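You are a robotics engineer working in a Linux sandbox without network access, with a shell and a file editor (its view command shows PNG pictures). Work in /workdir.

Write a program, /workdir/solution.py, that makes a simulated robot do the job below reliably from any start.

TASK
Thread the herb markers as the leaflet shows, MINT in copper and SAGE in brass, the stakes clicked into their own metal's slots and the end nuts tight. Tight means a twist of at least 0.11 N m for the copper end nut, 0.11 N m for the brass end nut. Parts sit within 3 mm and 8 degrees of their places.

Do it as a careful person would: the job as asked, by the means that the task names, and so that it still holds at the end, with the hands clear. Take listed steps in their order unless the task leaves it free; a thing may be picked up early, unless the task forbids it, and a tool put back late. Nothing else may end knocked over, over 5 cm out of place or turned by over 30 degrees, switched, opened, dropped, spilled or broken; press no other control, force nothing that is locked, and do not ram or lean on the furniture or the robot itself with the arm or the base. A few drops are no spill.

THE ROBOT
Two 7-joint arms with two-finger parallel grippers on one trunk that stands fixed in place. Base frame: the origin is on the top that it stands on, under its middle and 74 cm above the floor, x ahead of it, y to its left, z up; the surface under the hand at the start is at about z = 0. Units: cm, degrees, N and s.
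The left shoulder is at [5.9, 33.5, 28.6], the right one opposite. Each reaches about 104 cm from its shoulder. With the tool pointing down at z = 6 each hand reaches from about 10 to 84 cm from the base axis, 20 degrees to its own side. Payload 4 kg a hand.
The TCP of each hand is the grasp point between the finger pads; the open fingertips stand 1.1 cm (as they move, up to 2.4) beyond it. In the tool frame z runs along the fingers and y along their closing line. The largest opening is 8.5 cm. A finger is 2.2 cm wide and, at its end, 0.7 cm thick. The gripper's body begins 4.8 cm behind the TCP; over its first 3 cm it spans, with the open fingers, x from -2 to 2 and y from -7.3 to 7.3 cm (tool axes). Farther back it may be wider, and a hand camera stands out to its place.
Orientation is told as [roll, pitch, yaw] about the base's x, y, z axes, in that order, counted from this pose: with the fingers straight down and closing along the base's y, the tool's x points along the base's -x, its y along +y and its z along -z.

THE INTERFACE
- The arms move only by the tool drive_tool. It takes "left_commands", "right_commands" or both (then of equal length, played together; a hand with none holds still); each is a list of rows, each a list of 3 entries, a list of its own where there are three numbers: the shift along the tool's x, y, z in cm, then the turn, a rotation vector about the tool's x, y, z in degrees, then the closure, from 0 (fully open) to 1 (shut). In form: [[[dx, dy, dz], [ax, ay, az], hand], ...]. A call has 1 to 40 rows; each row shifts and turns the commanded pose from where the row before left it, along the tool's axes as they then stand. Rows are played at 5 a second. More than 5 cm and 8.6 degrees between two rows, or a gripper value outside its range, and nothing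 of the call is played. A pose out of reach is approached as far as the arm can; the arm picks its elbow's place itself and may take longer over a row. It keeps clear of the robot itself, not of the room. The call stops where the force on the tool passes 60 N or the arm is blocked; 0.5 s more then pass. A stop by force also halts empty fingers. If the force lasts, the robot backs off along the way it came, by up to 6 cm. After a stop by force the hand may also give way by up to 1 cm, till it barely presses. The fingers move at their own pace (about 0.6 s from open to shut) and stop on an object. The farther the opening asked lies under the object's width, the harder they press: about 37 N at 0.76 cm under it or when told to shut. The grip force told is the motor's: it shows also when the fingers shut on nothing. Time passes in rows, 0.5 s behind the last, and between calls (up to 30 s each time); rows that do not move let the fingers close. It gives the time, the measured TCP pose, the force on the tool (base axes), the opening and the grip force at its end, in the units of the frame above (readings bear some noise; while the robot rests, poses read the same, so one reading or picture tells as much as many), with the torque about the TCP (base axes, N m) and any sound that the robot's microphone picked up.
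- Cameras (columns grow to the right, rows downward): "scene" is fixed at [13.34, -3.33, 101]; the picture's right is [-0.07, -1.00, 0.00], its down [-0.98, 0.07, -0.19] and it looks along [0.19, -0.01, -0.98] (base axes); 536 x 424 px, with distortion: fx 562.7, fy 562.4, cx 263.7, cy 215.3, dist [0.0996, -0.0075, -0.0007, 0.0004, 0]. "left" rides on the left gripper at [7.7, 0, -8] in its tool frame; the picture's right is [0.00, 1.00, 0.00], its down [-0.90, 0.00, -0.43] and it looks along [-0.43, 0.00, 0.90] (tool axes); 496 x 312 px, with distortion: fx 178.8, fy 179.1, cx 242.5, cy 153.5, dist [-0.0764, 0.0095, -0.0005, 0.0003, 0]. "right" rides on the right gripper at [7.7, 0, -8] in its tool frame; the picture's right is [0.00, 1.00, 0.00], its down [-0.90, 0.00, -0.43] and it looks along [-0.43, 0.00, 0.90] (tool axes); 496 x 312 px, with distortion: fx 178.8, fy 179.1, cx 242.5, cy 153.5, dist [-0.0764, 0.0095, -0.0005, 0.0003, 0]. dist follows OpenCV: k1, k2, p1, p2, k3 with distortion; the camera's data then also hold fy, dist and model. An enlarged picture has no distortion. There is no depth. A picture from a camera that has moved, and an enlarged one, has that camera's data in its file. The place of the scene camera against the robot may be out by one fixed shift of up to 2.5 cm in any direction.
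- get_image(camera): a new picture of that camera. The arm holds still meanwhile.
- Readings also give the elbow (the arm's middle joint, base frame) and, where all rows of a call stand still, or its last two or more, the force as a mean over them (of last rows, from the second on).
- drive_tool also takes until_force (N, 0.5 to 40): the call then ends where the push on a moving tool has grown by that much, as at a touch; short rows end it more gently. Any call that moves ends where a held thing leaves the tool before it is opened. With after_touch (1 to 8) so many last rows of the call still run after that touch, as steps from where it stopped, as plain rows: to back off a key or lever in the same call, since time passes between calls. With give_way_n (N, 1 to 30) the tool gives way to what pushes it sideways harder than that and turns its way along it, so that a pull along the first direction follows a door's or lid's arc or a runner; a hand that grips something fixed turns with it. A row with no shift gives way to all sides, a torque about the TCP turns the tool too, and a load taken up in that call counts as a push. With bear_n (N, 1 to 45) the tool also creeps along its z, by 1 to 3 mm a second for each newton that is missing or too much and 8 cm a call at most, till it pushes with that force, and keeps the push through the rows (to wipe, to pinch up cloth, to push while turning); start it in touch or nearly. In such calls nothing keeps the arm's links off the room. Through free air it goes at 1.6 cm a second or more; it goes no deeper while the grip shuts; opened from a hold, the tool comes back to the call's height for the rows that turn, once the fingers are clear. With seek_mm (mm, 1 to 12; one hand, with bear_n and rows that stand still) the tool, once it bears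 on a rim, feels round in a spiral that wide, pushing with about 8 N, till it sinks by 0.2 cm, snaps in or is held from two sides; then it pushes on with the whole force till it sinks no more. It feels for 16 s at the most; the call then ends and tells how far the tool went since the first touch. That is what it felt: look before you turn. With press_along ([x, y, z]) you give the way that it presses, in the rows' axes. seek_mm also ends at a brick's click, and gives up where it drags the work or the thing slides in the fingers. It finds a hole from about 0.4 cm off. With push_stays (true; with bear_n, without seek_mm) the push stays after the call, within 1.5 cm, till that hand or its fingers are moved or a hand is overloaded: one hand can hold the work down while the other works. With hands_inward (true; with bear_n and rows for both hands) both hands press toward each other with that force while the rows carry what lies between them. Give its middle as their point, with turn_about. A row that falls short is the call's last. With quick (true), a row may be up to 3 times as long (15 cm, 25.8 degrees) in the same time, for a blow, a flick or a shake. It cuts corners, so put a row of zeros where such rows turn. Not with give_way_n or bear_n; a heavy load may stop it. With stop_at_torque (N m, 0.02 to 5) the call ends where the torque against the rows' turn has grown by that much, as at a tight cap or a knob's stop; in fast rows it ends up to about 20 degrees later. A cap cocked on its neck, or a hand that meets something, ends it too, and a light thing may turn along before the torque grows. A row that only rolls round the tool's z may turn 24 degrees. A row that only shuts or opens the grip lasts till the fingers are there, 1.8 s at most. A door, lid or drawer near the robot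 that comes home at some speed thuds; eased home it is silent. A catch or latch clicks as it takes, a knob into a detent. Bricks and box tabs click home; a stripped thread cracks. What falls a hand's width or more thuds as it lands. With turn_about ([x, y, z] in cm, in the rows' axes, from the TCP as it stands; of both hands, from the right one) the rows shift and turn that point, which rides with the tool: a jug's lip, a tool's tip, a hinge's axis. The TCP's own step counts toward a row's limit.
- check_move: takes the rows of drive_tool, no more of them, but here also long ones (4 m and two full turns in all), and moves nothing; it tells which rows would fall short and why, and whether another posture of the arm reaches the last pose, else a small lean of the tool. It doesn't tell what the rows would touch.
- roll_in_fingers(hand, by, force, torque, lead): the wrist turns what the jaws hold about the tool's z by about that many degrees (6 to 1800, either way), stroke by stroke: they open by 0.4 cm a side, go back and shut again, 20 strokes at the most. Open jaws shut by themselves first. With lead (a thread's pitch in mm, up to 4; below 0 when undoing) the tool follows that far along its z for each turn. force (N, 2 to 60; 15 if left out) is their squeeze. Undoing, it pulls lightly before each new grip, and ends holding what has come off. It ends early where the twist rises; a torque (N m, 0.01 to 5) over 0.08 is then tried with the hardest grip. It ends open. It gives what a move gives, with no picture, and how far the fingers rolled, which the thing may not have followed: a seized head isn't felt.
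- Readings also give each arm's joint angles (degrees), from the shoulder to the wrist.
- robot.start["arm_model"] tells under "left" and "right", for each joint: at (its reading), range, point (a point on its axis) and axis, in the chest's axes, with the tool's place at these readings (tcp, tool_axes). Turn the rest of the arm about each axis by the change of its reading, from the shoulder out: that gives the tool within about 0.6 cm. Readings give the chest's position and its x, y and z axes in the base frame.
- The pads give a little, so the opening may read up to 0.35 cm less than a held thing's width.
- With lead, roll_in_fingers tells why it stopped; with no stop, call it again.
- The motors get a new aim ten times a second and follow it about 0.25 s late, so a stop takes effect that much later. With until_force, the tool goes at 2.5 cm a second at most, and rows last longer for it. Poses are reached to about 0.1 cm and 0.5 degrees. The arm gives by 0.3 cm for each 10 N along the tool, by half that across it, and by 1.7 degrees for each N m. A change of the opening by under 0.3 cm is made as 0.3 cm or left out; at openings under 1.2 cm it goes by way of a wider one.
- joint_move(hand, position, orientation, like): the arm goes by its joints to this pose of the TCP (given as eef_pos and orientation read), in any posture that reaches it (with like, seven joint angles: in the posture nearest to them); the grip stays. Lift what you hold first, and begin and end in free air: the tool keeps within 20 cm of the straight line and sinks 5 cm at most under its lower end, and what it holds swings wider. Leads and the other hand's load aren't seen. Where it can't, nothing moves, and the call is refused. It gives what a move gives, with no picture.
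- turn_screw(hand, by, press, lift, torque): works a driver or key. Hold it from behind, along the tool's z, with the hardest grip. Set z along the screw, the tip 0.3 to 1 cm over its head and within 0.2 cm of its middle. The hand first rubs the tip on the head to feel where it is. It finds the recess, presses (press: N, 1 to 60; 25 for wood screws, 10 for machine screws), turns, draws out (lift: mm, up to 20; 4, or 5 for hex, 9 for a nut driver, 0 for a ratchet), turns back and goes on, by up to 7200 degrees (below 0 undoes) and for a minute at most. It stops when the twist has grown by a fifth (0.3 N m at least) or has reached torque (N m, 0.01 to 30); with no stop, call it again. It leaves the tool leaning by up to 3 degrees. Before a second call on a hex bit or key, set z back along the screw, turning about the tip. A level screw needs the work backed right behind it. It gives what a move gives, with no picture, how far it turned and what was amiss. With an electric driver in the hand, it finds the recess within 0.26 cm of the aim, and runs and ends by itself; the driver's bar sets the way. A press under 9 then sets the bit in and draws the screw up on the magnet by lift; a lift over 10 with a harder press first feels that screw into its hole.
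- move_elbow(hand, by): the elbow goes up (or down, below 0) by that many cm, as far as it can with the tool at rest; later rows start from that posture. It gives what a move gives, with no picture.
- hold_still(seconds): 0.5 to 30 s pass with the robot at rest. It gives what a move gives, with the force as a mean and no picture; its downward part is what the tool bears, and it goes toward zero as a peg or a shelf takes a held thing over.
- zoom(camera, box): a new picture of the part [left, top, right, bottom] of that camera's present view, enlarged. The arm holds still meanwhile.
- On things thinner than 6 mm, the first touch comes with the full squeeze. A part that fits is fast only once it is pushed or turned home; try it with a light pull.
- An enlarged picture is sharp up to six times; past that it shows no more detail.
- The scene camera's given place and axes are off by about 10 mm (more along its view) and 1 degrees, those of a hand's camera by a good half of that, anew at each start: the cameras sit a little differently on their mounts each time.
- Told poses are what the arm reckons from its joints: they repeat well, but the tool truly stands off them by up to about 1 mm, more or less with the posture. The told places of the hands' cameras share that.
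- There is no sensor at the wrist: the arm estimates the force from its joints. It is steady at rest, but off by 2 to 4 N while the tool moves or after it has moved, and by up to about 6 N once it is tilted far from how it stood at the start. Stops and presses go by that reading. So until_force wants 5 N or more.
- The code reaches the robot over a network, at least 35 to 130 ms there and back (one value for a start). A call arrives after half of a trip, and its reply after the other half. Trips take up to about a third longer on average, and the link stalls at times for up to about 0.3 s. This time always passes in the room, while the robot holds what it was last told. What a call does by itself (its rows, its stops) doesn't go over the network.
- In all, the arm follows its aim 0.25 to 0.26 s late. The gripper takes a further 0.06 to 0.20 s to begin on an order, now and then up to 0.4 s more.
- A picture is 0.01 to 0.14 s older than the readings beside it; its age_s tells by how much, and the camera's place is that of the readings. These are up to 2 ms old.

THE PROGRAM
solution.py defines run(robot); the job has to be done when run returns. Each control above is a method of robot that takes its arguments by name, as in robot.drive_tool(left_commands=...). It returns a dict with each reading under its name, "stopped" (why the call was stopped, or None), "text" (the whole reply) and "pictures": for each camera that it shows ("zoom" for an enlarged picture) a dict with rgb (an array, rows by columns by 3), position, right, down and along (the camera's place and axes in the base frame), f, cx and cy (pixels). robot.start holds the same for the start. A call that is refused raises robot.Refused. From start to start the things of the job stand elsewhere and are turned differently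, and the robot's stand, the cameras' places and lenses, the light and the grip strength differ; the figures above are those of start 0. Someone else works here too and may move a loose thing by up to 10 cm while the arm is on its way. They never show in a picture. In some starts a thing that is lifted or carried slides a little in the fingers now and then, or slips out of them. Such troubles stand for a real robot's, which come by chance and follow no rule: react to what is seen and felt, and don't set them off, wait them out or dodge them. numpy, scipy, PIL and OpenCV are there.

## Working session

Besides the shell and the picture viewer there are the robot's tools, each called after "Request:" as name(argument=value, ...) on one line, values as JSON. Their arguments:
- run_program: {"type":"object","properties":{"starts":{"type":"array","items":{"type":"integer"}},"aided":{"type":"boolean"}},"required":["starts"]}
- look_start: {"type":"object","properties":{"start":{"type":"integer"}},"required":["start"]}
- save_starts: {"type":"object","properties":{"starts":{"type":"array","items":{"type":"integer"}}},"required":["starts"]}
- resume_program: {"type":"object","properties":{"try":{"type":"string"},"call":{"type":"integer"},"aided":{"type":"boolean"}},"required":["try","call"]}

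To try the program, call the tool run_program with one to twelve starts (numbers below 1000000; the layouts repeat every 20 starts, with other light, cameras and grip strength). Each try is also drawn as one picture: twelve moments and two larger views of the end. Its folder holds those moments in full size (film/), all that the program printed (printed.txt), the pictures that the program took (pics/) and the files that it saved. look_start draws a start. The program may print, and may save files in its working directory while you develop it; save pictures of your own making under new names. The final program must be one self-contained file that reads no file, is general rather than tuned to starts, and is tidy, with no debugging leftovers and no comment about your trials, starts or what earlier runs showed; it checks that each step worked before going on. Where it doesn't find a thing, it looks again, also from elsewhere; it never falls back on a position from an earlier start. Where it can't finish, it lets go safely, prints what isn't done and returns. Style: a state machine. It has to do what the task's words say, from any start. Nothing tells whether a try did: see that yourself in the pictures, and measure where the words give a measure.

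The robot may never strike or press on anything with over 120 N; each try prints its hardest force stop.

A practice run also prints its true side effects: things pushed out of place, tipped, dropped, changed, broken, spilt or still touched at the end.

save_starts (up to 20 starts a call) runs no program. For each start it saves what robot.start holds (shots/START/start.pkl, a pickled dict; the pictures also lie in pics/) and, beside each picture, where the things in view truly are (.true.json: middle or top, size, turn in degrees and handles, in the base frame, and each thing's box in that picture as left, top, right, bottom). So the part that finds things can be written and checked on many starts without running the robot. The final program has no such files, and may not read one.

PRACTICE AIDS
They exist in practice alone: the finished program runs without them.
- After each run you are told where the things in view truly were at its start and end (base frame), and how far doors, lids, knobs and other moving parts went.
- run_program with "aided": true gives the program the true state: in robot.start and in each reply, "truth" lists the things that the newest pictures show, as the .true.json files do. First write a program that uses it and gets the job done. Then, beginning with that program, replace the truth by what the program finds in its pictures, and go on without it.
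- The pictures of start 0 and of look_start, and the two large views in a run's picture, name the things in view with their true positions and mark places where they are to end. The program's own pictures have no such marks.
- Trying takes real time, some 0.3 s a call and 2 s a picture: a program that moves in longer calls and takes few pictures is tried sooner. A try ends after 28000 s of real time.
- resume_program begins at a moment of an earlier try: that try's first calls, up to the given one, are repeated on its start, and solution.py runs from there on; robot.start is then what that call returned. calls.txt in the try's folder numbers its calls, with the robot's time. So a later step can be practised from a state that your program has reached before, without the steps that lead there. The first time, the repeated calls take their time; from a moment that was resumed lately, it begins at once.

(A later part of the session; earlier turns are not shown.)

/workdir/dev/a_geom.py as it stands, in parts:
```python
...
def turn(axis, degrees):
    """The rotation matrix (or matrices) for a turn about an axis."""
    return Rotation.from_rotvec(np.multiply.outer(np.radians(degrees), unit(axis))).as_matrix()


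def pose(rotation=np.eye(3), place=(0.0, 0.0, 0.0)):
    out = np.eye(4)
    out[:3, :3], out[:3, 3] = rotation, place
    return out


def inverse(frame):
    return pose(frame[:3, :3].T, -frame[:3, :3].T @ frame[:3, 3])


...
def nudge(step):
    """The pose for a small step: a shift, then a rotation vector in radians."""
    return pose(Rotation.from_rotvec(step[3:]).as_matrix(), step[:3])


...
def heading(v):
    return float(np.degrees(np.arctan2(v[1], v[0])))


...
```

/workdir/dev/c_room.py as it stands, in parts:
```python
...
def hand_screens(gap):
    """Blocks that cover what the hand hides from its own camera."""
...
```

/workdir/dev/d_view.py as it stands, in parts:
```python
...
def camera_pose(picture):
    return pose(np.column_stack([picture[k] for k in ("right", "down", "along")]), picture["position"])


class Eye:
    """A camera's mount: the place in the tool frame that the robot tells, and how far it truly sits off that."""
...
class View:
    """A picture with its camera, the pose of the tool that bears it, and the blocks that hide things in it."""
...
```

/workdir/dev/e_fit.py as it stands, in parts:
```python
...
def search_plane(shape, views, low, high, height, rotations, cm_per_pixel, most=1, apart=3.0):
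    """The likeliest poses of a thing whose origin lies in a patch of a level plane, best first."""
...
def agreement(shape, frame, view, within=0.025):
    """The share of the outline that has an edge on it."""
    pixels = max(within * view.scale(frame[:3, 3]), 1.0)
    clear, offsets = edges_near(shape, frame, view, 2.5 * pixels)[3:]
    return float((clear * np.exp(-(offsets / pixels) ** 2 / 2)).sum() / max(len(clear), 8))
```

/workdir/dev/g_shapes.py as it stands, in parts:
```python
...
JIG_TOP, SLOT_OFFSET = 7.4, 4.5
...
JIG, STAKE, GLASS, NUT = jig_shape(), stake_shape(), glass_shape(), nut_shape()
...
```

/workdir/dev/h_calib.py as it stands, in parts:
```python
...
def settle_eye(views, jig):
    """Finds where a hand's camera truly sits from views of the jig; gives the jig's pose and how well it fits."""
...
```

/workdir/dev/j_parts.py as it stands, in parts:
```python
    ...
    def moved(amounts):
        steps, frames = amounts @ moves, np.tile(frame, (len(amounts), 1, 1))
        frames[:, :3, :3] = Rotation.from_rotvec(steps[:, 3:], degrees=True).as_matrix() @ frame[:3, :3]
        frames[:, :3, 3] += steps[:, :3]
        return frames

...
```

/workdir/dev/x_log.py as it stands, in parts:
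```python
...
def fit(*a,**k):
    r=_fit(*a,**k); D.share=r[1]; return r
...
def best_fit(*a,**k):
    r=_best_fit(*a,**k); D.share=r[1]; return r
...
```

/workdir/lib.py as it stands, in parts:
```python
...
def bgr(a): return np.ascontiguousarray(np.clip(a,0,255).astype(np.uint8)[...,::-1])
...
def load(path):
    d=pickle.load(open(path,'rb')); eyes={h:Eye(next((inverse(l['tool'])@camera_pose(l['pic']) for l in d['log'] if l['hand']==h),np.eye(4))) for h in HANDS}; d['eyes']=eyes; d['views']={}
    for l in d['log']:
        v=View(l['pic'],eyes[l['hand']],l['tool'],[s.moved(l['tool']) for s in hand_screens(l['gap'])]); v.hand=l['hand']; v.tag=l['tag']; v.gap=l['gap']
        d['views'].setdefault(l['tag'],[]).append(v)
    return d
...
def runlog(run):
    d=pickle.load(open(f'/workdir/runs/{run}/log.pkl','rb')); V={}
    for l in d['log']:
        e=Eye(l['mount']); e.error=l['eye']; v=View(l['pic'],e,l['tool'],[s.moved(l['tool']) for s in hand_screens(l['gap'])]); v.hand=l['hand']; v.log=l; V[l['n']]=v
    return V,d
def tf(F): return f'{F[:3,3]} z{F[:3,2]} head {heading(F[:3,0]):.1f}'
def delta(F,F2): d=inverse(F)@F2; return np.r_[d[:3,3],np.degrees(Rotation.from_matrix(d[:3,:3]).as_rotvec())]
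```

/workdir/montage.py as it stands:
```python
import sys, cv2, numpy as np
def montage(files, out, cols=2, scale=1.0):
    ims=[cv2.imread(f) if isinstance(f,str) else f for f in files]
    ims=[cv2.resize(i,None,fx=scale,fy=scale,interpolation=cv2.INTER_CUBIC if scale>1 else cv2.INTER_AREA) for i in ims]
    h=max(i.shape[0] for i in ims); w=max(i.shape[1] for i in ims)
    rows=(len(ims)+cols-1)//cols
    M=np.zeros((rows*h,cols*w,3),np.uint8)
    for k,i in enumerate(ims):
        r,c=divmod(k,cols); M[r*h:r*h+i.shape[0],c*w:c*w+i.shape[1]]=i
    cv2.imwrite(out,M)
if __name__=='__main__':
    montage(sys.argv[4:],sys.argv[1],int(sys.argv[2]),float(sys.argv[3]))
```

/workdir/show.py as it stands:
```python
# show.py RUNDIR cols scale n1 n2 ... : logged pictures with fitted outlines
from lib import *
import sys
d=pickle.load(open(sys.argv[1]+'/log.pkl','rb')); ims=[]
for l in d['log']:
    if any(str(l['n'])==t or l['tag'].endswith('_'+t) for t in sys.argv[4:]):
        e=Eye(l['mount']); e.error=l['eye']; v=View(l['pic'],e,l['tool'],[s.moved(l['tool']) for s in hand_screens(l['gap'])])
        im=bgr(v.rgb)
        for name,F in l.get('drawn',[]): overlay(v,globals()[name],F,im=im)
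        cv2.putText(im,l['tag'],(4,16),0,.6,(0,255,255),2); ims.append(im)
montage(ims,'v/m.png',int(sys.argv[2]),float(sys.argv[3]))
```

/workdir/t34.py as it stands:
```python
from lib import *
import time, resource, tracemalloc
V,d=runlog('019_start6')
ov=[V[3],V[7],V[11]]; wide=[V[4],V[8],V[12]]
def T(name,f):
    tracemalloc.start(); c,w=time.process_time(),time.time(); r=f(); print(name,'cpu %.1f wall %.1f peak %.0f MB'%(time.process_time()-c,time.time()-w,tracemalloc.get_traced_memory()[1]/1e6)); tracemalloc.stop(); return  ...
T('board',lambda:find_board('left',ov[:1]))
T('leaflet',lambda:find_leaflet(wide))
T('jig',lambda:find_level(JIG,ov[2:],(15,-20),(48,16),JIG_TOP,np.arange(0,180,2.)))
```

```bash
cd /workdir && grep -h "cpu" runs/017_start*/trace.txt | tr '\n' ' '; echo; grep "settle_eye" runs/019_start6/trace.txt | head -8; python3 show.py runs/019_start6 3 0.9 27 29 31 33 35 37; sed -n '/after #504/,/after #524/p' runs/019_start4/trace.txt | cut -c1-250
```

```text
  cpu 24.2   cpu 39.8   cpu 3.8   cpu 3.4   cpu 3.8   cpu 23.9   cpu 38.2   cpu 3.0   cpu 3.3   cpu 3.2   cpu 6.8   cpu 3.6   cpu 3.6   cpu 3.0   cpu 25.5   cpu 38.8 
    settle_eye: [35.11 -7.42  7.4 ] z[0. 0. 1.] head 82.8 share 0.82 eye [ 0.04  0.45 -0.46  0.58 -0.32 -0.44]
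    settle_eye: [35.02 -7.42  7.4 ] z[0. 0. 1.] head 82.9 share 0.09 eye [-0.04 -0.58 -0.16  1.03 -0.08 -0.61]
    settle_eye: [35.03 -7.43  7.4 ] z[0. 0. 1.] head 82.8 share 0.05 eye [-0.01 -0.62 -0.16  0.93 -0.15 -0.48]
    settle_eye: [35.13 -7.41  7.4 ] z[0. 0. 1.] head 82.7 share 0.25 eye [-0.19 -0.83 -0.17  0.3   0.32 -0.22]
    settle_eye: [35.06 -7.42  7.4 ] z[0. 0. 1.] head 82.8 share 0.40 eye [-0.03 -0.87 -0.18  0.29 -0.01 -0.55]
    settle_eye: [35.1  -7.39  7.4 ] z[0. 0. 1.] head 82.3 share 0.29 eye [-0.01 -0.47 -0.23  1.34 -0.29 -0.09]
    settle_eye: [35.02 -7.38  7.4 ] z[0. 0. 1.] head 82.5 share 0.26 eye [ 0.01 -0.91 -0.15  0.05 -0.29 -0.33]
    settle_eye: [34.97 -7.36  7.4 ] z[0. 0. 1.] head 82.2 share 0.33 eye [-0.06 -0.76 -0.2   0.6  -0.28  0.11]
== NEXT_STEP after #504 t=1295 : brass end nut on the brass stake
== FIND_PART after #504 t=1295 : brass end nut on the brass stake
  #505 t=1301 joint_move right  -> [ 39.33 -41.79  13.49] z[-0.  0. -1.] yaw 180 gap 3.0 F[1.1 2.4 0.1] 
  #506 zoom right
  #507 t=1304 drive_tool right  -> [ 39.31 -27.69  13.49] z[-0. -0. -1.] yaw -180 gap 3.0 F[-0.4 -1.1 -1.9] 
  #508 zoom right
    recognise: [ 42.93 -34.76   0.9 ] floors [0.0] -> brass end nut [ 43.18 -34.77   0.72] z[-0.51  0.86 -0.  ] head 30.4 level True [truth brass end nut err [ 0.18 -0.07 -0.08] yaw -145.0]
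== FIND_PART after #508 t=1304 : brass end nut on the brass stake
== PICK_PART after #508 t=1304 : brass end nut on the brass stake
    plan_grasp: right cost 10.1 tool z[ 0.13 -0.22 -0.97] y[ 0.86  0.51 -0.  ] opening 3.3 held [0.   0.   2.01] z[ 0.97 -0.   -0.26]
  #509 t=1309 drive_tool right  -> [ 39.33 -27.74  13.49] z[-0.  0. -1.] yaw -180 gap 3.28 F[-0.3 -1.2 -1.7] 
  #510 t=1314 joint_move right  -> [ 42.17 -32.98   8.57] z[ 0.13 -0.22 -0.97] yaw -60 gap 3.28 F[-0.1  0.8 -0.8] 
  #511 zoom right
    follow: share 0.73 moved [-0.06  0.17  0.  ] 4.2 [truth brass end nut err [0.12 0.1  0.04] yaw -145.0]
  #512 t=1316 drive_tool right  -> [ 42.52 -33.57   5.07] z[ 0.13 -0.22 -0.97] yaw -60 gap 3.28 F[ 1.5  1.6 -1.2] 
  #513 t=1318 drive_tool right {'until_force': 6.0} -> [ 42.82 -34.12   2.77] z[ 0.13 -0.22 -0.97] yaw -60 gap 3.28 F[1.  0.7 0.8] 
  #514 t=1320 drive_tool right  -> [ 42.83 -34.13   2.8 ] z[ 0.13 -0.22 -0.97] yaw -60 gap 1.64 F[1.2 0.7 1. ] 
  #515 zoom right
    in_fingers: agree 0.57 held [0.02 0.01 2.02] z[ 0.97 -0.   -0.26] change [0.02 0.01 0.  ] 0.0 [truth brass end nut err [0.1  0.04 0.05] yaw -151.0]
  #516 t=1322 drive_tool right  -> [ 42.81 -34.12   9.8 ] z[ 0.13 -0.22 -0.97] yaw -60 gap 1.64 F[ 1.3  0.7 -2.9] 
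== SET_DOWN after #516 t=1322 : brass end nut on the brass stake
  #517 t=1325 joint_move right  -> [ 42.87 -34.15  22.03] z[ 0.13 -0.22 -0.97] yaw -60 gap 1.64 F[ 0.6  0.2 -1.5] 
  #518 t=1329 joint_move right  -> [ 44.91 -35.49   9.33] z[-0.43  0.75 -0.5 ] yaw -60 gap 1.64 F[ 1.2  0.5 -1.9] 
  #519 zoom right
    in_fingers: agree 0.63 held [0.   0.02 2.02] z[ 0.97  0.   -0.26] change [-0.01  0.    0.  ] 0.0 [truth brass end nut err [0.05 0.03 0.03] yaw -171.0]
  #520 t=1331 drive_tool right  -> [ 45.12 -35.6    7.98] z[-0.43  0.75 -0.51] yaw -59 gap 1.64 F[ 1.8  0.3 -1. ] the right forearm leant on something, up to 35 N | stops so far: 1 | stopped in row 2 (right hand): the arm was blocked; the commanded p
  SETBACK the right hand did not get to its goal (stopped in row 2 (right hand): the arm was blocked; the commanded pose is now the measured one)
== RECOVER after #520 t=1331 : brass end nut on the brass stake
  #521 t=1332 drive_tool right  -> [ 44.96 -35.64   9.36] z[-0.43  0.75 -0.51] yaw -60 gap 1.64 F[ 1.8  0.7 -3.8] the right forearm leant on something, up to 6 N | stops so far: 1
== SET_DOWN after #521 t=1332 : brass end nut on the brass stake
  #522 t=1333 joint_move right  -> [ 44.87 -37.55   9.29] z[-0.43  0.75 -0.5 ] yaw -60 gap 1.64 F[ 2.6  1.3 -1.3] stops so far: 1
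  #523 zoom right
    in_fingers: agree 0.64 held [0.   0.01 2.02] z[ 0.97  0.   -0.26] change [-0. -0. -0.] 0.0 [truth brass end nut err [ 0.11 -0.03  0.09] yaw -171.0]
  #524 t=1335 drive_tool right  -> [ 45.23 -37.75   7.63] z[-0.42  0.75 -0.52] yaw -58 gap 1.64 F[ 2.3 -0.4 -0.7] the right forearm leant on something, up to 68 N | hardest press of base, trunk or arm so far: 61 N | stops so far: 2 | stopped in row 2
  SETBACK the right hand did not get to its goal (stopped in row 2 (right hand): the arm was blocked; the commanded pose is now the measured one)
== RECOVER after #524 t=1335 : brass end nut on the brass stake
```

View /workdir/v/m.png

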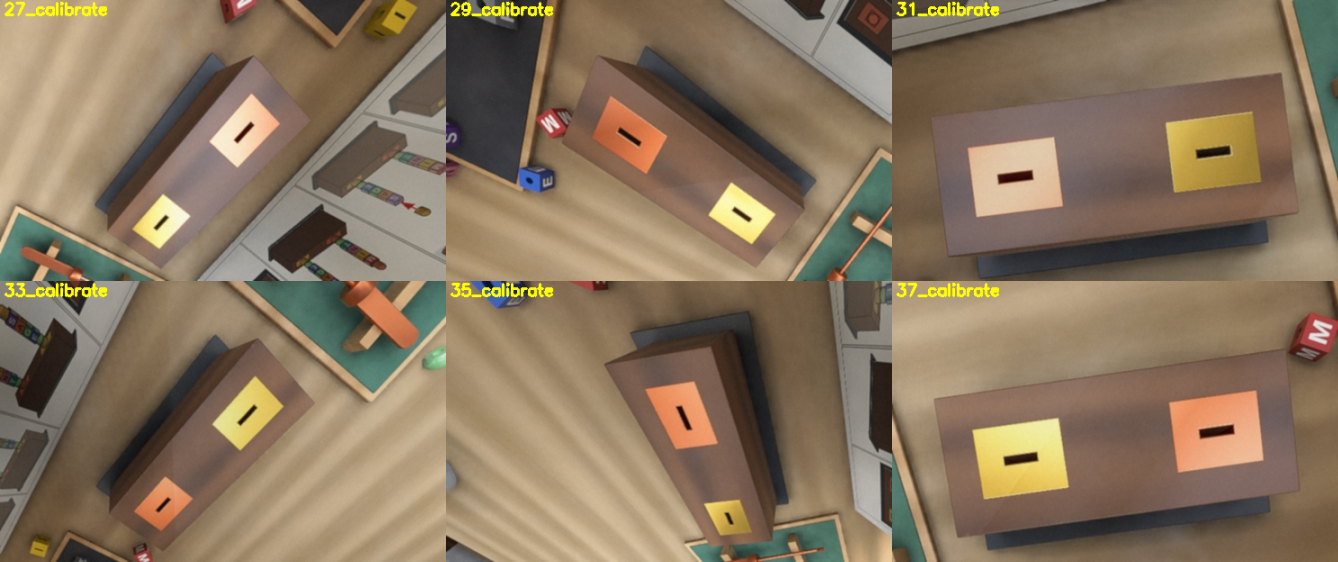

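```bash
cd /workdir && cat > t35.py <<'E'
from lib import *
V,d=runlog('019_start6')
vs=[V[n] for n in (27,29,31,33,35,37)]
eye=vs[0].eye; eye.error=np.eye(4)
for v in vs: v.eye=eye
jig=pose(turn(Z,82.8),(35.11,-7.42,7.4))
print(pickle.load(open('data/eyes.pkl','rb'))[6]['right'], delta(np.eye(4),pickle.load(open('data/eyes.pkl','rb'))[6]['right']))
for view in vs:
    yaws = heading(jig[:3, 0]) + np.arange(-3, 3.1, 1.5)
    seeds = [search_plane(JIG, [view], jig[:2, 3] - 11, jig[:2, 3] + 11, height, turn(Z, yaws), 0.12)[0] for height in JIG_TOP + np.linspace(-1.4, 1.4, 5)]
    F,s=best_fit(JIG, seeds, [view], (1, 1, 1, 2, 2, 3), (0.3, 0.2, 0.1, 0.05))
    print(view.log['n'],round(s,2),delta(jig,F), 'told vs mount',delta(view.told,camera_pose(view.log['pic'])), view.focal)
J,s=settle_eye(vs,jig); print(tf(J),[round(agreement(JIG,J,v),2) for v in vs],delta(np.eye(4),eye.error))
eye.error=pickle.load(open('data/eyes.pkl','rb'))[6]['right']
print([round(agreement(JIG,jig,v),2) for v in vs])
for v in vs:
    F,s=fit(JIG,jig,[v],(.3,.3,.001,.001,.001,1),(.25,.12,.06,.04)); print(round(s,2),delta(jig,F))
E
python3 t35.py
```

```text
[[ 1.   -0.    0.   -0.16]
 [ 0.    1.   -0.02 -0.54]
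 [-0.    0.02  1.   -0.23]
 [ 0.    0.    0.    1.  ]] [-0.16 -0.54 -0.23  0.99  0.21  0.11]
27 0.92 [-0.74 -0.59  0.24 -0.25  0.97 -0.49] told vs mount [ 0.02 -0.02  0.02  0.08  0.11 -0.01] [272.7 272.7]
29 0.93 [-0.61  0.74  0.12  0.84  0.78 -0.46] told vs mount [ 0.04 -0.05 -0.02  0.12  0.11 -0.06] [308.2 308.2]
31 0.88 [ 0.2   0.92 -0.18  0.73  0.86 -0.59] told vs mount [-0.01 -0.06  0.01  0.1  -0.   -0.07] [479.8 479.8]
33 0.95 [ 0.78  0.75  0.34  0.86 -0.16 -0.43] told vs mount [-0.03 -0.11 -0.01  0.11 -0.03 -0.08] [274.7 274.7]
35 0.95 [-0.83  0.08  0.44 -0.15  0.94 -0.28] told vs mount [ 0.05 -0.05 -0.03  0.07  0.01 -0.02] [280. 280.]
37 0.91 [-0.03 -0.87 -0.09  0.77  0.45 -0.35] told vs mount [-0.02 -0.    0.03 -0.01  0.08 -0.06] [476.8 476.8]
[35.02 -7.42  7.4 ] z[0. 0. 1.] head 82.9 [0.9, 0.92, 0.09, 0.85, 0.88, 0.82] [-0.04 -0.58 -0.16  1.03 -0.08 -0.61]
[0.72, 0.75, 0.45, 0.21, 0.87, 0.57]
0.85 [-0.02 -0.03  0.   -0.   -0.   -0.46]
0.93 [ 0.    0.05 -0.   -0.    0.   -0.6 ]
0.72 [ 0.12  0.02  0.   -0.    0.   -0.58]
0.71 [ 0.06  0.22  0.    0.   -0.   -0.61]
0.95 [-0.    0.04 -0.   -0.    0.   -0.21]
0.76 [ 0.    0.04  0.    0.    0.   -0.4 ]
```

```bash
cd /workdir && grep -c seek_mm runs/019_start4/trace.txt; grep seek_mm runs/019_start4/trace.txt | cut -c1-400 | sed 's/{.*}//' ; cat > t36.py <<'E'
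from lib import *
d=pickle.load(open('runs/019_start6/log.pkl','rb'))
jig=pose(turn(Z,82.8),(35.11,-7.42,7.4)); out=[]
for l in d['log']:
    if l['tag'].endswith('calibrate') and l['tool'][2,3]<25:
        e=Eye(l['mount']); view=View(l['pic'],e,l['tool'],[s.moved(l['tool']) for s in hand_screens(l['gap'])])
        yaws = heading(jig[:3, 0]) + np.arange(-1.5, 1.6, 1.5)
        seeds = [search_plane(JIG, [view], jig[:2, 3] - 11, jig[:2, 3] + 11, height, turn(Z, yaws), 0.12)[0] for height in JIG_TOP + np.linspace(-.7, .7, 3)]
        F,s=best_fit(JIG, seeds, [view], (1, 1, 1, 2, 2, 3), (0.3, 0.2, 0.1, 0.05))
        out.append((l['n'],l['hand'],view.told,inverse(view.frame)@F,s,l['tool'],l['joints']))
pickle.dump(out,open('data/cal6.pkl','wb'))
E
python3 t36.py; cat > t37.py <<'E'
from lib import *
out=[o for o in pickle.load(open('data/cal6.pkl','rb')) if o[1]=='right']
jig=pose(turn(Z,82.8),(35.11,-7.42,7.4))
def solve(os,st,sr,show=False):
    def res(s):
        J=jig@pose(turn(Z,s[8]),(*s[6:8],0)); return np.array([delta(J,o[2]@nudge(s[:6])@o[3]) for o in os])
    s=optimize.least_squares(lambda s:(res(s)/np.r_[[st]*3,[sr]*3]).ravel(),np.zeros(9),loss='soft_l1',f_scale=2).x
    if show: print('res sd',res(s).std(0).round(3),'mean',res(s).mean(0).round(3)); print(res(s)[:12])
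    return np.r_[s[:3],np.degrees(s[3:6]),s[6:]]
print(solve(out,.06,.15,True))
for st,sr in((.06,.5),(.06,.15),(.06,.07)):
    A=np.array([solve(out[i:i+6],st,sr) for i in range(0,len(out)-5,6)]); print(st,sr,A.mean(0),A.std(0).round(3))
E
python3 t37.py
```

```text
3
  #69 t=322 drive_tool left  -> [ 34.13 -11.91  13.53] z[-0.01 -0.01 -1.  ] yaw -19 gap 0.48 F[ 0.1 -1.6  1.5] the left tool went since the first touch: [0.0, 0.04, -6.27] | heard: snap | stopped in row 5 (left hand): it sank and bears again, or is held from two sides; the commanded pose is now the measured one
  #109 t=421 drive_tool left  -> [25.48 -9.45 13.74] z[-0.01 -0.01 -1.  ] yaw -17 gap 0.48 F[-1.5 -2.8 -0.3] the left tool went since the first touch: [0.02, 0.07, -6.28] | heard: snap | stopped in row 5 (left hand): it sank and bears again, or is held from two sides; the commanded pose is now the measured one
  #486 t=1104 drive_tool right  -> [ 34.62 -12.63  20.12] z[-0. -0. -1.] yaw 15 gap 1.6 F[-0.1 -2.7  7.8] the right tool went since the first touch: [0.62, -0.64, -0.04]
res sd [0.05 0.08 0.05 0.43 0.28 0.12] mean [0.   0.   0.01 0.33 0.32 0.  ]
[[-0.06 -0.01 -0.01  0.29  0.65 -0.08]
 [-0.03 -0.02 -0.06  0.47  0.28 -0.02]
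 [ 0.1  -0.08  0.02  0.15  0.74 -0.09]
 [ 0.02  0.05  0.09  0.32  0.16 -0.03]
 [-0.06 -0.01 -0.06  0.02  0.33  0.04]
 [-0.01  0.04  0.03  1.38  0.56  0.13]
 [-0.06 -0.   -0.    0.75  0.63 -0.08]
 [-0.05  0.01 -0.05  0.41  0.27  0.01]
 [ 0.13 -0.1   0.07  0.22  0.72 -0.1 ]
 [-0.02  0.03  0.07  0.17  0.08 -0.02]
 [-0.02 -0.02 -0.02  0.07  0.19  0.05]
 [-0.04  0.03  0.03  1.27  0.26  0.07]]
[-0.   -0.75 -0.17  0.59 -0.17 -0.19  0.04  0.05 -0.31]
0.06 0.5 [ 0.03 -0.77 -0.17  0.52 -0.26 -0.25  0.04  0.06 -0.28] [0.03 0.04 0.02 0.11 0.06 0.18 0.02 0.02 0.16]
0.06 0.15 [-0.   -0.76 -0.17  0.56 -0.17 -0.19  0.04  0.06 -0.31] [0.03 0.05 0.02 0.14 0.07 0.11 0.02 0.02 0.12]
0.06 0.07 [-0.01 -0.75 -0.17  0.58 -0.13 -0.21  0.05  0.05 -0.29] [0.04 0.06 0.02 0.17 0.12 0.18 0.02 0.02 0.2 ]
```

```bash
cd /workdir && ls runs/019_start4/film | head -20; cat > t38.py <<'E'
from lib import *
V,d=runlog('019_start4')
ims=[bgr(V[n].rgb) for n in (4,8,12)]
for s in (0,1,5,7,8,9): ims.append(cv2.imread(f'shots/{s}/pics/000_right.png') if os.path.exists(f'shots/{s}/pics/000_right.png') else bgr(pickle.load(open(f'shots/{s}/start.pkl','rb'))['pictures']['right']['rgb']))
montage(ims,'v/m.png',3,1.0)
E
python3 t38.py
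```

```text
00_0s.png
01_57s.png
02_151s.png
03_200s.png
04_275s.png
05_339s.png
06_445s.png
07_554s.png
08_686s.png
09_849s.png
10_1104s.png
11_1362s.png
```

View /workdir/v/m.png

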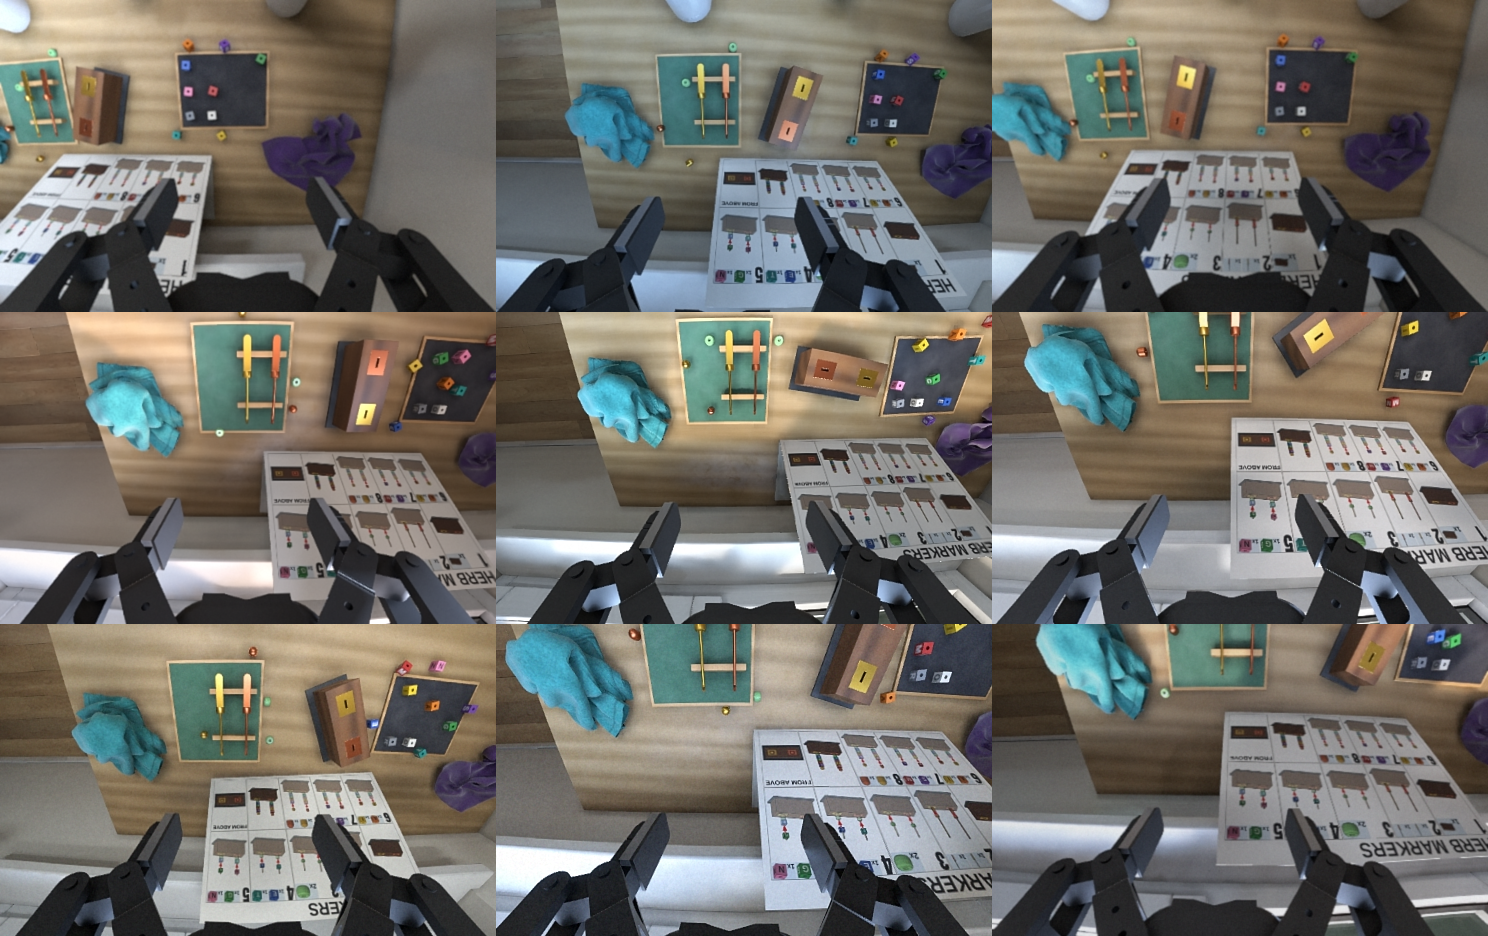

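```bash
cd /workdir && sed -i 's/tracemalloc.start(); //; s/,tracemalloc.get_traced_memory()\[1\]\/1e6))/,0))/; s/; tracemalloc.stop()//' t34.py && (python3 t34.py & python3 t34.py & python3 t34.py; wait) | sort; echo; (export OPENBLAS_NUM_THREADS=1; python3 t34.py & python3 t34.py & python3 t34.py; wait) | sort; sed -n 18,90p dev/a_geom.py; cat dev/l_plan.py
```

```text
board cpu 0.4 wall 0.5 peak 0 MB
board cpu 0.5 wall 1.0 peak 0 MB
board cpu 0.5 wall 1.0 peak 0 MB
jig cpu 0.5 wall 0.5 peak 0 MB
jig cpu 0.5 wall 0.5 peak 0 MB
jig cpu 0.5 wall 0.5 peak 0 MB
leaflet cpu 3.7 wall 3.7 peak 0 MB
leaflet cpu 3.8 wall 5.6 peak 0 MB
leaflet cpu 3.8 wall 5.8 peak 0 MB

board cpu 0.4 wall 0.4 peak 0 MB
board cpu 0.4 wall 0.8 peak 0 MB
board cpu 0.4 wall 0.9 peak 0 MB
jig cpu 0.4 wall 0.4 peak 0 MB
jig cpu 0.4 wall 0.4 peak 0 MB
jig cpu 0.4 wall 0.4 peak 0 MB
leaflet cpu 3.7 wall 4.3 peak 0 MB
leaflet cpu 3.8 wall 5.7 peak 0 MB
leaflet cpu 3.8 wall 6.2 peak 0 MB

# ---------------------------------------------------------------- geometry

def unit(v):
    v = np.asarray(v, float)
    return v / np.maximum(np.linalg.norm(v, axis=-1, keepdims=True), 1e-12)


def turn(axis, degrees):
    """The rotation matrix (or matrices) for a turn about an axis."""
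    return Rotation.from_rotvec(np.multiply.outer(np.radians(degrees), unit(axis))).as_matrix()


def pose(rotation=np.eye(3), place=(0.0, 0.0, 0.0)):
    out = np.eye(4)
    out[:3, :3], out[:3, 3] = rotation, place
    return out


def inverse(frame):
    return pose(frame[:3, :3].T, -frame[:3, :3].T @ frame[:3, 3])


def carry(frame, points):
    return np.asarray(points, float) @ frame[:3, :3].T + frame[:3, 3]


def shifted(frame, by):
    return pose(frame[:3, :3], frame[:3, 3] + by)


def nudge(step):
    """The pose for a small step: a shift, then a rotation vector in radians."""
    return pose(Rotation.from_rotvec(step[3:]).as_matrix(), step[:3])


def angle_between(a, b):
    return float(np.degrees(np.arccos(np.clip(unit(a) @ unit(b), -1, 1))))


def turn_between(a, b):
    return float(np.degrees(Rotation.from_matrix(a[:3, :3].T @ b[:3, :3]).magnitude()))


def heading(v):
    return float(np.degrees(np.arctan2(v[1], v[0])))


def wrap(degrees, period=360.0):
    return (degrees + period / 2) % period - period / 2


def swing(a, b):
    """The shortest rotation that takes direction a to direction b."""
    axis = np.cross(a, b)
    if np.linalg.norm(axis) < 1e-9:
        axis = np.cross(a, X if abs(unit(a)[0]) < 0.9 else Y)
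    return turn(axis, angle_between(a, b))


def grid(*axes):
    return np.stack(np.meshgrid(*axes, indexing="ij"), -1).reshape(-1, len(axes))


DOWN = np.diag([-1.0, 1.0, -1.0])


def downward(yaw, lean=0.0):
    """A tool orientation with the fingers down; a lean above 0 raises the camera's side."""
    return turn(Z, yaw) @ DOWN @ turn(Y, lean)


# ---------------------------------------------------------------- planning grasps

Grasp = collections.namedtuple("Grasp", "cost tool hover posture opening width held")
LEANS = np.arange(-25.0, 61.0, 5.0)
LEANING_UPS = np.column_stack([np.sin(np.radians(LEANS)), 0 * LEANS, -np.cos(np.radians(LEANS))])
APPROACH, LIFT = 6.0, 7.0


def padded_hand(*gaps):
    """The hand at several openings, with room to spare round all but its pads."""
    balls = np.unique(np.vstack([hand_balls(gap) for gap in gaps]), axis=0)
    return balls + np.outer(balls[:, 3] > 0, (0, 0, 0, 0.5))


def readiness(kind, held, width):
    """How far a held part is tilted, as a share of what threading allows; infinite if the pads stand out below it."""
    held = kind.righted(held, -Z)
    tips = carry(inverse(held), grid((-PAD_HALF, PAD_HALF), (-width / 2, width / 2), [fingertip(width)]))
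    if tips[:, 2].min() < 0.05 - kind.half:
        return np.inf
    return angle_between(held[:3, 2], -Z) / (8 if kind.shape is NUT else 18)


def landings(kind, held, width):
    """For each lean of the tool, the cost of putting a held part down like that, and the TCP's height for it."""
    ups = LEANING_UPS @ held[:3, :3]
    upright = np.abs(ups[:, 2]) if kind.reversible else ups[:, 2]
    lying = np.abs(ups[:, :2]).max(axis=1) if kind.letter else np.linalg.norm(ups[:, :2], axis=1)
    tilts = np.degrees(np.arccos(np.clip([upright, lying], -1, 1)))
    costs = np.where(tilts <= 20, (tilts / 12) ** 2 + [[0], [8]], np.inf).min(axis=0)
    resting = kind.depth(ups) - LEANING_UPS @ held[:3, 3]
    pads = PAD_HALF * np.abs(LEANING_UPS[:, 0]) - fingertip(width) * LEANING_UPS[:, 2]
    drops = np.maximum(pads + 0.15 - resting, 0.03)
    return np.where(drops < 0.6, costs + (LEANS / 45) ** 2 + 2 * drops, np.inf), resting + drops


def stake_balls(held):
    return np.column_stack([carry(held, np.linspace(*STAKE_ENDS, 14)), np.full(14, 0.7)])


def stake_landings(held):
    lowest = (LEANING_UPS @ stake_balls(held)[:, :3].T).min(axis=1)
    return 6 * np.abs(LEANING_UPS @ held[:3, 2]), 1.0 - lowest


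def prospect(kind, held, width):
    """What it will cost to get a part that is held like this on to its rod."""
    tilt = readiness(kind, held, width)
    return 3 * tilt if tilt < 0.7 else 4 + landings(kind, held, width)[0].min()


def pinches(kind, frame):
    """Closing lines for the fingers: each with the part's width, its axes once squeezed, and a cost."""
    axes = frame[:3, :3]
    if kind.letter:
        lines = [(sign * axis, 2 * kind.half) for axis in axes.T for sign in (1, -1)]
    else:
        level = unit(np.cross(axes[:, 2], Z) + 1e-3 * np.cross(axes[:, 2], X))
        lines = [(line, 2 * kind.radius) for line in turn(axes[:, 2], np.arange(0, 360, 15)) @ level]
        lines += [(sign * axes[:, 2], 2 * kind.half) for sign in (1, -1)]
    for line, width in lines:
        slope = abs(angle_between(line, Z) - 90)
        for share in ((1, 0.5, 0) if kind.letter and slope > 10 else (1,)) if slope < 42 else ():
            levelled = unit(line * (1, 1, share))
            yield levelled, width, swing(line, levelled) @ axes, slope * (0.06 - 0.04 * share)


def plan_grasp(rig, hand, spot):
    """The grasp of a part that promises the least trouble, or None."""
    kind, options = spot.kind, []
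    for line, width, axes, cost in pinches(kind, spot.frame):
        down = unit(line * line[2] - Z)
        for lean in np.arange(-30, 61, 5):
            rotation = np.column_stack([np.cross(line, down), line, down]) @ turn(Y, lean)
            held = pose(rotation.T @ axes, (0, 0, fingertip(width) - kind.hold))
            repeats = sum(turn_between(pose(rotation), tool) < 35 for tool in spot.grasps)
            own = cost + (lean / 50) ** 2 + 3 * repeats
            outlook = min(prospect(kind, shifted(held, x * X), width) for x in (-0.4, 0, 0.4))
            options.append((own + outlook, own, rotation, axes, width))
    near = {name: [block for block in blocks if block.distance(spot.place) < (16 if isinstance(name, Spot) else 40)]
            for name, blocks in rig.things.items() if name is not spot}
    floors = near.pop("workspace") + near.pop("boards")
    things = [block for blocks in near.values() for block in blocks] + rig.robot_blocks(hand)
    best = Grasp(np.inf, *[None] * 6)
    for bound, own, rotation, axes, width in sorted(options, key=lambda option: option[0]):
        if bound >= best.cost:
            break
        tool = pose(rotation, spot.place - rotation[:, 2] * (fingertip(width) - kind.hold))
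        posture, strain = rig.posture(hand, [tool @ pose(place=-APPROACH * Z), tool, shifted(tool, LIFT * Z)])
        if bound + strain >= best.cost:
            continue
        for spare in (1.6, 0.8):
            offsets = grid((0, 0.4, -0.4, 0.7, -0.7), kind.hold + np.array([0, 0.3, -0.2 if kind.hold > 0.25 else 0.6]))
            helds = [pose(rotation.T @ axes, (x, 0, fingertip(width) - depth)) for x, depth in offsets]
            tools = np.array([pose(axes, spot.place) @ inverse(held) for held in helds])
            balls = np.concatenate([place_balls(tools, padded_hand(width + spare, width))] + [
                place_balls(tools @ pose(place=-back * Z), padded_hand(width + spare)) for back in (1.2, 3, APPROACH)], axis=1)
            over_floor, room = clearance(balls, floors), clearance(balls, things)
            costs = (own + strain + 0.8 * (spare < 1) + np.abs(offsets[:, 0]) + np.abs(offsets[:, 1] - kind.hold)
                     + 6 * np.maximum(0.28 - over_floor, 0) + 1.5 * np.maximum(1 - room, 0))
            for k in np.flatnonzero((over_floor > 0.1) & (room > 0.05)):
                cost = costs[k] + prospect(kind, helds[k], width)
                if cost < best.cost:
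                    best = Grasp(cost, tools[k], tools[k] @ pose(place=-APPROACH * Z), posture, width + spare, width, helds[k])
    return best if best.tool is not None else None


def plan_set_down(rig, bench, hand, kind, held, width):
    """Tool poses above and at a free place for a part (as upright as can be) or a stake (as flat), and a posture."""
    costs, heights = landings(kind, held, width) if kind else stake_landings(held)
    hand_shape, options = padded_hand(width, width + 1.4), []
    floors, things = rig.things["workspace"] + rig.things["boards"], rig.blocks(but=("workspace", "boards"))
    for k, (far, place) in itertools.product(np.argsort(costs)[:4], bench.free_places(rig.tool(hand)[:3, 3])):
        rotations = [downward(yaw, LEANS[k]) for yaw in range(0, 360, 30)]
        tools = [pose(rotation, place - (rotation @ held[:3, 3]) * (1, 1, 0) + heights[k] * Z) for rotation in rotations]
        rooms = clearance(place_balls(tools, np.vstack([hand_shape, rig.loads[hand]])), things + rig.robot_blocks(hand))
        for tool, over_floor, room in zip(tools, clearance(place_balls(tools, hand_shape), floors), rooms):
            if over_floor > 0.1 and room > 0.3:
                options.append((costs[k] + far + max(1.5 - room, 0), [shifted(tool, LIFT * Z), tool]))
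    return rig.choose(hand, options)


def plan_stake_grasp(rig, hand, metal, stake):
    """Tool poses above and at the collar of a lying stake, and a posture."""
    options = []
    for side, lean in itertools.product((1, -1), (0, 15, -15, 30, -30)):
        line = side * unit(np.cross(Z, stake[:3, 2]))
        down = unit(np.cross(line, stake[:3, 2])) * side
        rotation = np.column_stack([np.cross(line, down), line, down]) @ turn(Y, lean)
        depth = 0.6 - PAD_HALF * abs(np.sin(np.radians(lean))) * 0.8
        tool = pose(rotation, carry(stake, Z * COLLAR / 2) - rotation[:, 2] * (fingertip(1.8) - depth))
        tools = [tool @ pose(place=-LIFT * Z), tool, shifted(tool, LIFT * Z)]
        balls = place_balls(tools[:2], padded_hand(1.8, 3.2))
        if clearance(balls, rig.blocks(but=(metal,)) + rig.robot_blocks(hand)).min() > 0.05:
            options.append((abs(lean) / 15 + 2 * (side < 0), tools))
    return rig.choose(hand, options)


def rod_grasps():
    """The two poses, in a stake's frame, of a tool that holds its rod end on, closing across the blade."""
    return [pose(np.column_stack([-side * X, side * Y, -Z]), Z * (ROD_TIP + PALM + 0.6)) for side in (1, -1)]


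def plan_hand_over(rig, giver, held):
    """The giver's pose and posture for offering a stake's rod, and the taker's grasp in the stake's frame."""
    taker, side, best = OTHER[giver], rig.arms[giver].side, (np.inf, None)
    giving_hand = [block.moved(inverse(held)) for block in hand_blocks(3.5)]
    for x, y, z, yaw, tilt, spin, grasp in itertools.product(
            (30, 36), (8, 18), (22, 27), (0, 25, -25), (35, 50), (0, 180), rod_grasps()):
        stake = pose(turn(Z, yaw) @ turn(X, side * tilt) @ turn(Z, spin), (x, side * y, z))
        giving, taking = stake @ inverse(held), [stake @ grasp @ pose(place=-8 * Z), stake @ grasp]
        room = min(clearance(place_balls(giving, np.vstack([hand_balls(3.5), stake_balls(held)])), rig.blocks()).min(),
                   clearance(place_balls(taking, hand_balls(2.5)), rig.blocks()).min())
        if room > 2.5 and giving[2, 2] < 0 and clearance(place_balls(grasp, hand_balls(2.5)), giving_hand).min() > 0.3:
            posture, strain = rig.posture(giver, [giving, giving @ pose(place=-APPROACH * Z)])
            cost = strain + rig.posture(taker, taking)[1] + z / 50
            best = min(best, (cost, (giving, posture, grasp)), key=lambda pair: pair[0])
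    if best[1] is None:
        raise Setback("there is no place to hand the stake over")
    return best[1]
```

```bash
cd /workdir && sed -n '/THREAD after #479/,/NEXT_STEP after #504/p' runs/019_start4/trace.txt | cut -c1-330; grep "on_axis" runs/019_start4/trace.txt | cut -c1-160
```

```text
== THREAD after #479 t=1077 : copper end nut on the copper stake
  #480 t=1080 joint_move right  -> [ 34.6  -41.49  22.11] z[ 0.  0. -1.] yaw 180 gap 1.64 F[ 1.5 -0.6 -3.1] 
  #481 t=1088 joint_move right  -> [ 33.94 -11.97  23.49] z[ 0. -0. -1.] yaw 15 gap 1.64 F[ 2.  -0.9 -2.2] 
  #482 zoom right
    track_jig: moved 0.04134076726676825 share 0.87 [ 29.82 -10.68   7.4 ] z[-0.  0.  1.] head -15.9
  #483 zoom right
    in_fingers: agree 0.64 held [-0.15  0.02  1.81] z[-0. -0. -1.] change [ 0. -0. -0.] 0.0 [truth copper end nut err [-0.02  0.08 -0.02] yaw 166.0]
  #484 t=1090 drive_tool right  -> [ 34.   -11.95  21.  ] z[ 0. -0. -1.] yaw 15 gap 1.64 F[-0.1  1.   0.1] 
  #485 t=1092 drive_tool right {'until_force': 6.0} -> [ 33.97 -11.99  20.16] z[ 0. -0. -1.] yaw 15 gap 1.64 F[ 1.4 -0.7  0.1] stopped in row 7 (right hand): the force on the tool changed by as much as was asked; the commanded pose now lies on the row's line, as far along as the tool got
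  #486 t=1104 drive_tool right {'bear_n': 8, 'seek_mm': 4, 'press_along': [0.0, 0.0, 1.0]} -> [ 34.62 -12.63  20.12] z[-0. -0. -1.] yaw 15 gap 1.6 F[-0.1 -2.7  7.8] the right tool went since the first touch: [0.62, -0.64, -0.04]
== START_NUT after #486 t=1104 : copper end nut on the copper stake
  #487 t=1112 drive_tool right {'turn_about': [-0.15, 0.02, 1.81], 'bear_n': 5, 'press_along': [-0.0, 0.0, 1.0]} -> [ 34.79 -12.74  20.03] z[ 0. -0. -1.] yaw 95 gap 1.6 F[ 0.2 -4.5  6.3] 
  #488 t=1114 drive_tool right  -> [ 34.78 -12.76  20.03] z[ 0. -0. -1.] yaw 95 gap 3.0 F[ 2.2 -0.3 -1.7] 
  #489 t=1115 drive_tool right  -> [ 34.75 -12.58  24.07] z[ 0. -0. -1.] yaw 95 gap 3.0 F[ 1.4  0.  -3.4] 
== CHECK after #489 t=1115 : copper end nut on the copper stake
  #490 t=1117 drive_tool right  -> [ 35.31 -18.64  24.04] z[ 0.  0. -1.] yaw 95 gap 3.0 F[-0.2  0.9 -1.6] 
  #491 zoom right
    track_jig: moved 2.8826469395056 share 0.84 [ 30.36 -12.07   7.4 ] z[-0. -0.  1.] head -6.6
  #492 zoom right
    on_axis: share 0.67 off [-0.04 -0.01  0.42  0.03 -0.13 -0.  ] [truth copper end nut err [0.09 0.11 0.02] yaw -108.0]
== TIGHTEN after #492 t=1117 : copper end nut on the copper stake
  #493 t=1119 drive_tool right  -> [ 35.32 -18.62  24.03] z[ 0. -0. -1.] yaw 95 gap 3.4 F[-0.4  1.3 -1.5] 
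  #494 t=1123 joint_move right  -> [ 34.85 -12.6   24.28] z[-0.  0. -1.] yaw 150 gap 3.4 F[ 0.3 -0.1 -0.8] 
  #495 zoom right
    track_jig: moved 0.04670811917598204 share 0.92 [ 30.33 -12.08   7.4 ] z[ 0. -0.  1.] head -6.7
  #496 t=1126 drive_tool right {'until_force': 6.0} -> [ 34.83 -12.61  20.14] z[-0.  0. -1.] yaw 150 gap 3.4 F[1.1 0.2 0.9] 
  #497 t=1183 roll_in_fingers right {'by': 720, 'force': 15, 'torque': 0.17, 'lead': 0.8} -> [ 34.76 -12.59  19.92] z[-0.01 -0.   -1.  ] yaw 150 gap 2.52 F[1.7 0.3 0.1] fingers rolled: 720.0 | strokes: 5
  #498 t=1241 roll_in_fingers right {'by': 720, 'force': 15, 'torque': 0.17, 'lead': 0.8} -> [ 34.81 -12.61  19.75] z[-0.02  0.   -1.  ] yaw 150 gap 2.48 F[ 0.2  0.2 -1.9] fingers rolled: 720.0 | strokes: 6
  #499 t=1291 roll_in_fingers right {'by': 720, 'force': 15, 'torque': 0.17, 'lead': 0.8} -> [ 34.81 -12.58  19.56] z[-0.01  0.01 -1.  ] yaw 106 gap 2.48 F[ 0.8 -0.8 -3.2] fingers rolled: 433.0 | strokes: 6 | stopped: the twist at the wrist rose to the torque asked for
  #500 t=1292 drive_tool right  -> [ 34.81 -12.58  19.55] z[-0.01  0.01 -1.  ] yaw 106 gap 3.0 F[ 0.8 -0.7 -3.2] 
  #501 t=1294 drive_tool right  -> [ 34.78 -12.61  24.35] z[-0.01  0.01 -1.  ] yaw 106 gap 3.0 F[ 1.6 -0.7 -3. ] 
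== CHECK after #501 t=1294 : copper end nut on the copper stake
  #502 t=1295 drive_tool right  -> [ 36.51 -18.37  24.2 ] z[-0.01  0.01 -1.  ] yaw 106 gap 3.0 F[ 0.4  2.7 -0.3] 
  #503 zoom right
    track_jig: moved 0.039969197322646845 share 0.92 [ 30.37 -12.07   7.4 ] z[ 0. -0.  1.] head -6.8
  #504 zoom right
    on_axis: share 0.70 off [-0.03 -0.02 -0.03 -0.04  0.03 -0.  ] [truth copper end nut err [ 0.1   0.08 -0.03] yaw 174.0]
== NEXT_STEP after #504 t=1295 : brass end nut on the brass stake
    on_axis: share 0.75 off [-0.06 -0.01  0.12 -0.16  0.08 -0.  ] [truth threading jig err [ 4.29 -1.1   3.82] yaw 164.0]
    on_axis: share 0.74 off [-0.01 -0.01 -0.01 -0.07  0.09 -0.  ] [truth threading jig err [-4.4   1.36  3.69] yaw 164.0]
    on_axis: share 0.55 off [ 0.01  0.   -0.08 -0.12  0.05 -0.  ] [truth round glass bead err [ 0.02  0.09 -0.08] yaw 107.0]
    on_axis: share 0.64 off [-0.02  0.   -0.03 -0.04 -0.1  -0.  ] [truth round glass bead err [ 0.05  0.04 -0.03] yaw -91.0]
    on_axis: share 0.66 off [ 0.01  0.02 -0.07  0.04  0.42  1.32] [truth blue letter bead err [-0.07  0.02 -0.07] yaw -15.0]
    on_axis: share 0.81 off [-0.01 -0.03  0.18  0.03 -0.34  1.96] [truth teal letter bead err [-0.01  0.03  0.18] yaw -104.0]
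    on_axis: share 0.76 off [-0.02 -0.05 -0.01 -0.05 -0.02  0.8 ] [truth green letter bead err [ 0.07  0.1  -0.01] yaw -15.0]
    on_axis: share 0.75 off [-0.03 -0.   -0.06  0.02  0.12  2.08] [truth pink letter bead err [ 0.06  0.13 -0.06] yaw -104.0]
    on_axis: share 0.69 off [ 0.02  0.01 -0.07  0.    0.09  0.92] [truth orange letter bead err [-0.01  0.05 -0.07] yaw -15.0]
    on_axis: share 0.67 off [ 0.    0.   -0.01  0.06  0.46  1.36] [truth yellow letter bead err [-0.02  0.   -0.01] yaw -15.0]
    on_axis: share 0.86 off [-0.02  0.03  0.14 -0.14 -0.52  0.8 ] [truth purple letter bead err [-0.05  0.08  0.14] yaw -105.0]
    on_axis: share 0.69 off [-0.06  0.02 -0.02 -0.04 -0.21  1.33] [truth red letter bead err [ 0.07  0.1  -0.02] yaw -104.0]
    on_axis: share 0.67 off [-0.04 -0.01  0.42  0.03 -0.13 -0.  ] [truth copper end nut err [0.09 0.11 0.02] yaw -108.0]
    on_axis: share 0.70 off [-0.03 -0.02 -0.03 -0.04  0.03 -0.  ] [truth copper end nut err [ 0.1   0.08 -0.03] yaw 174.0]
```

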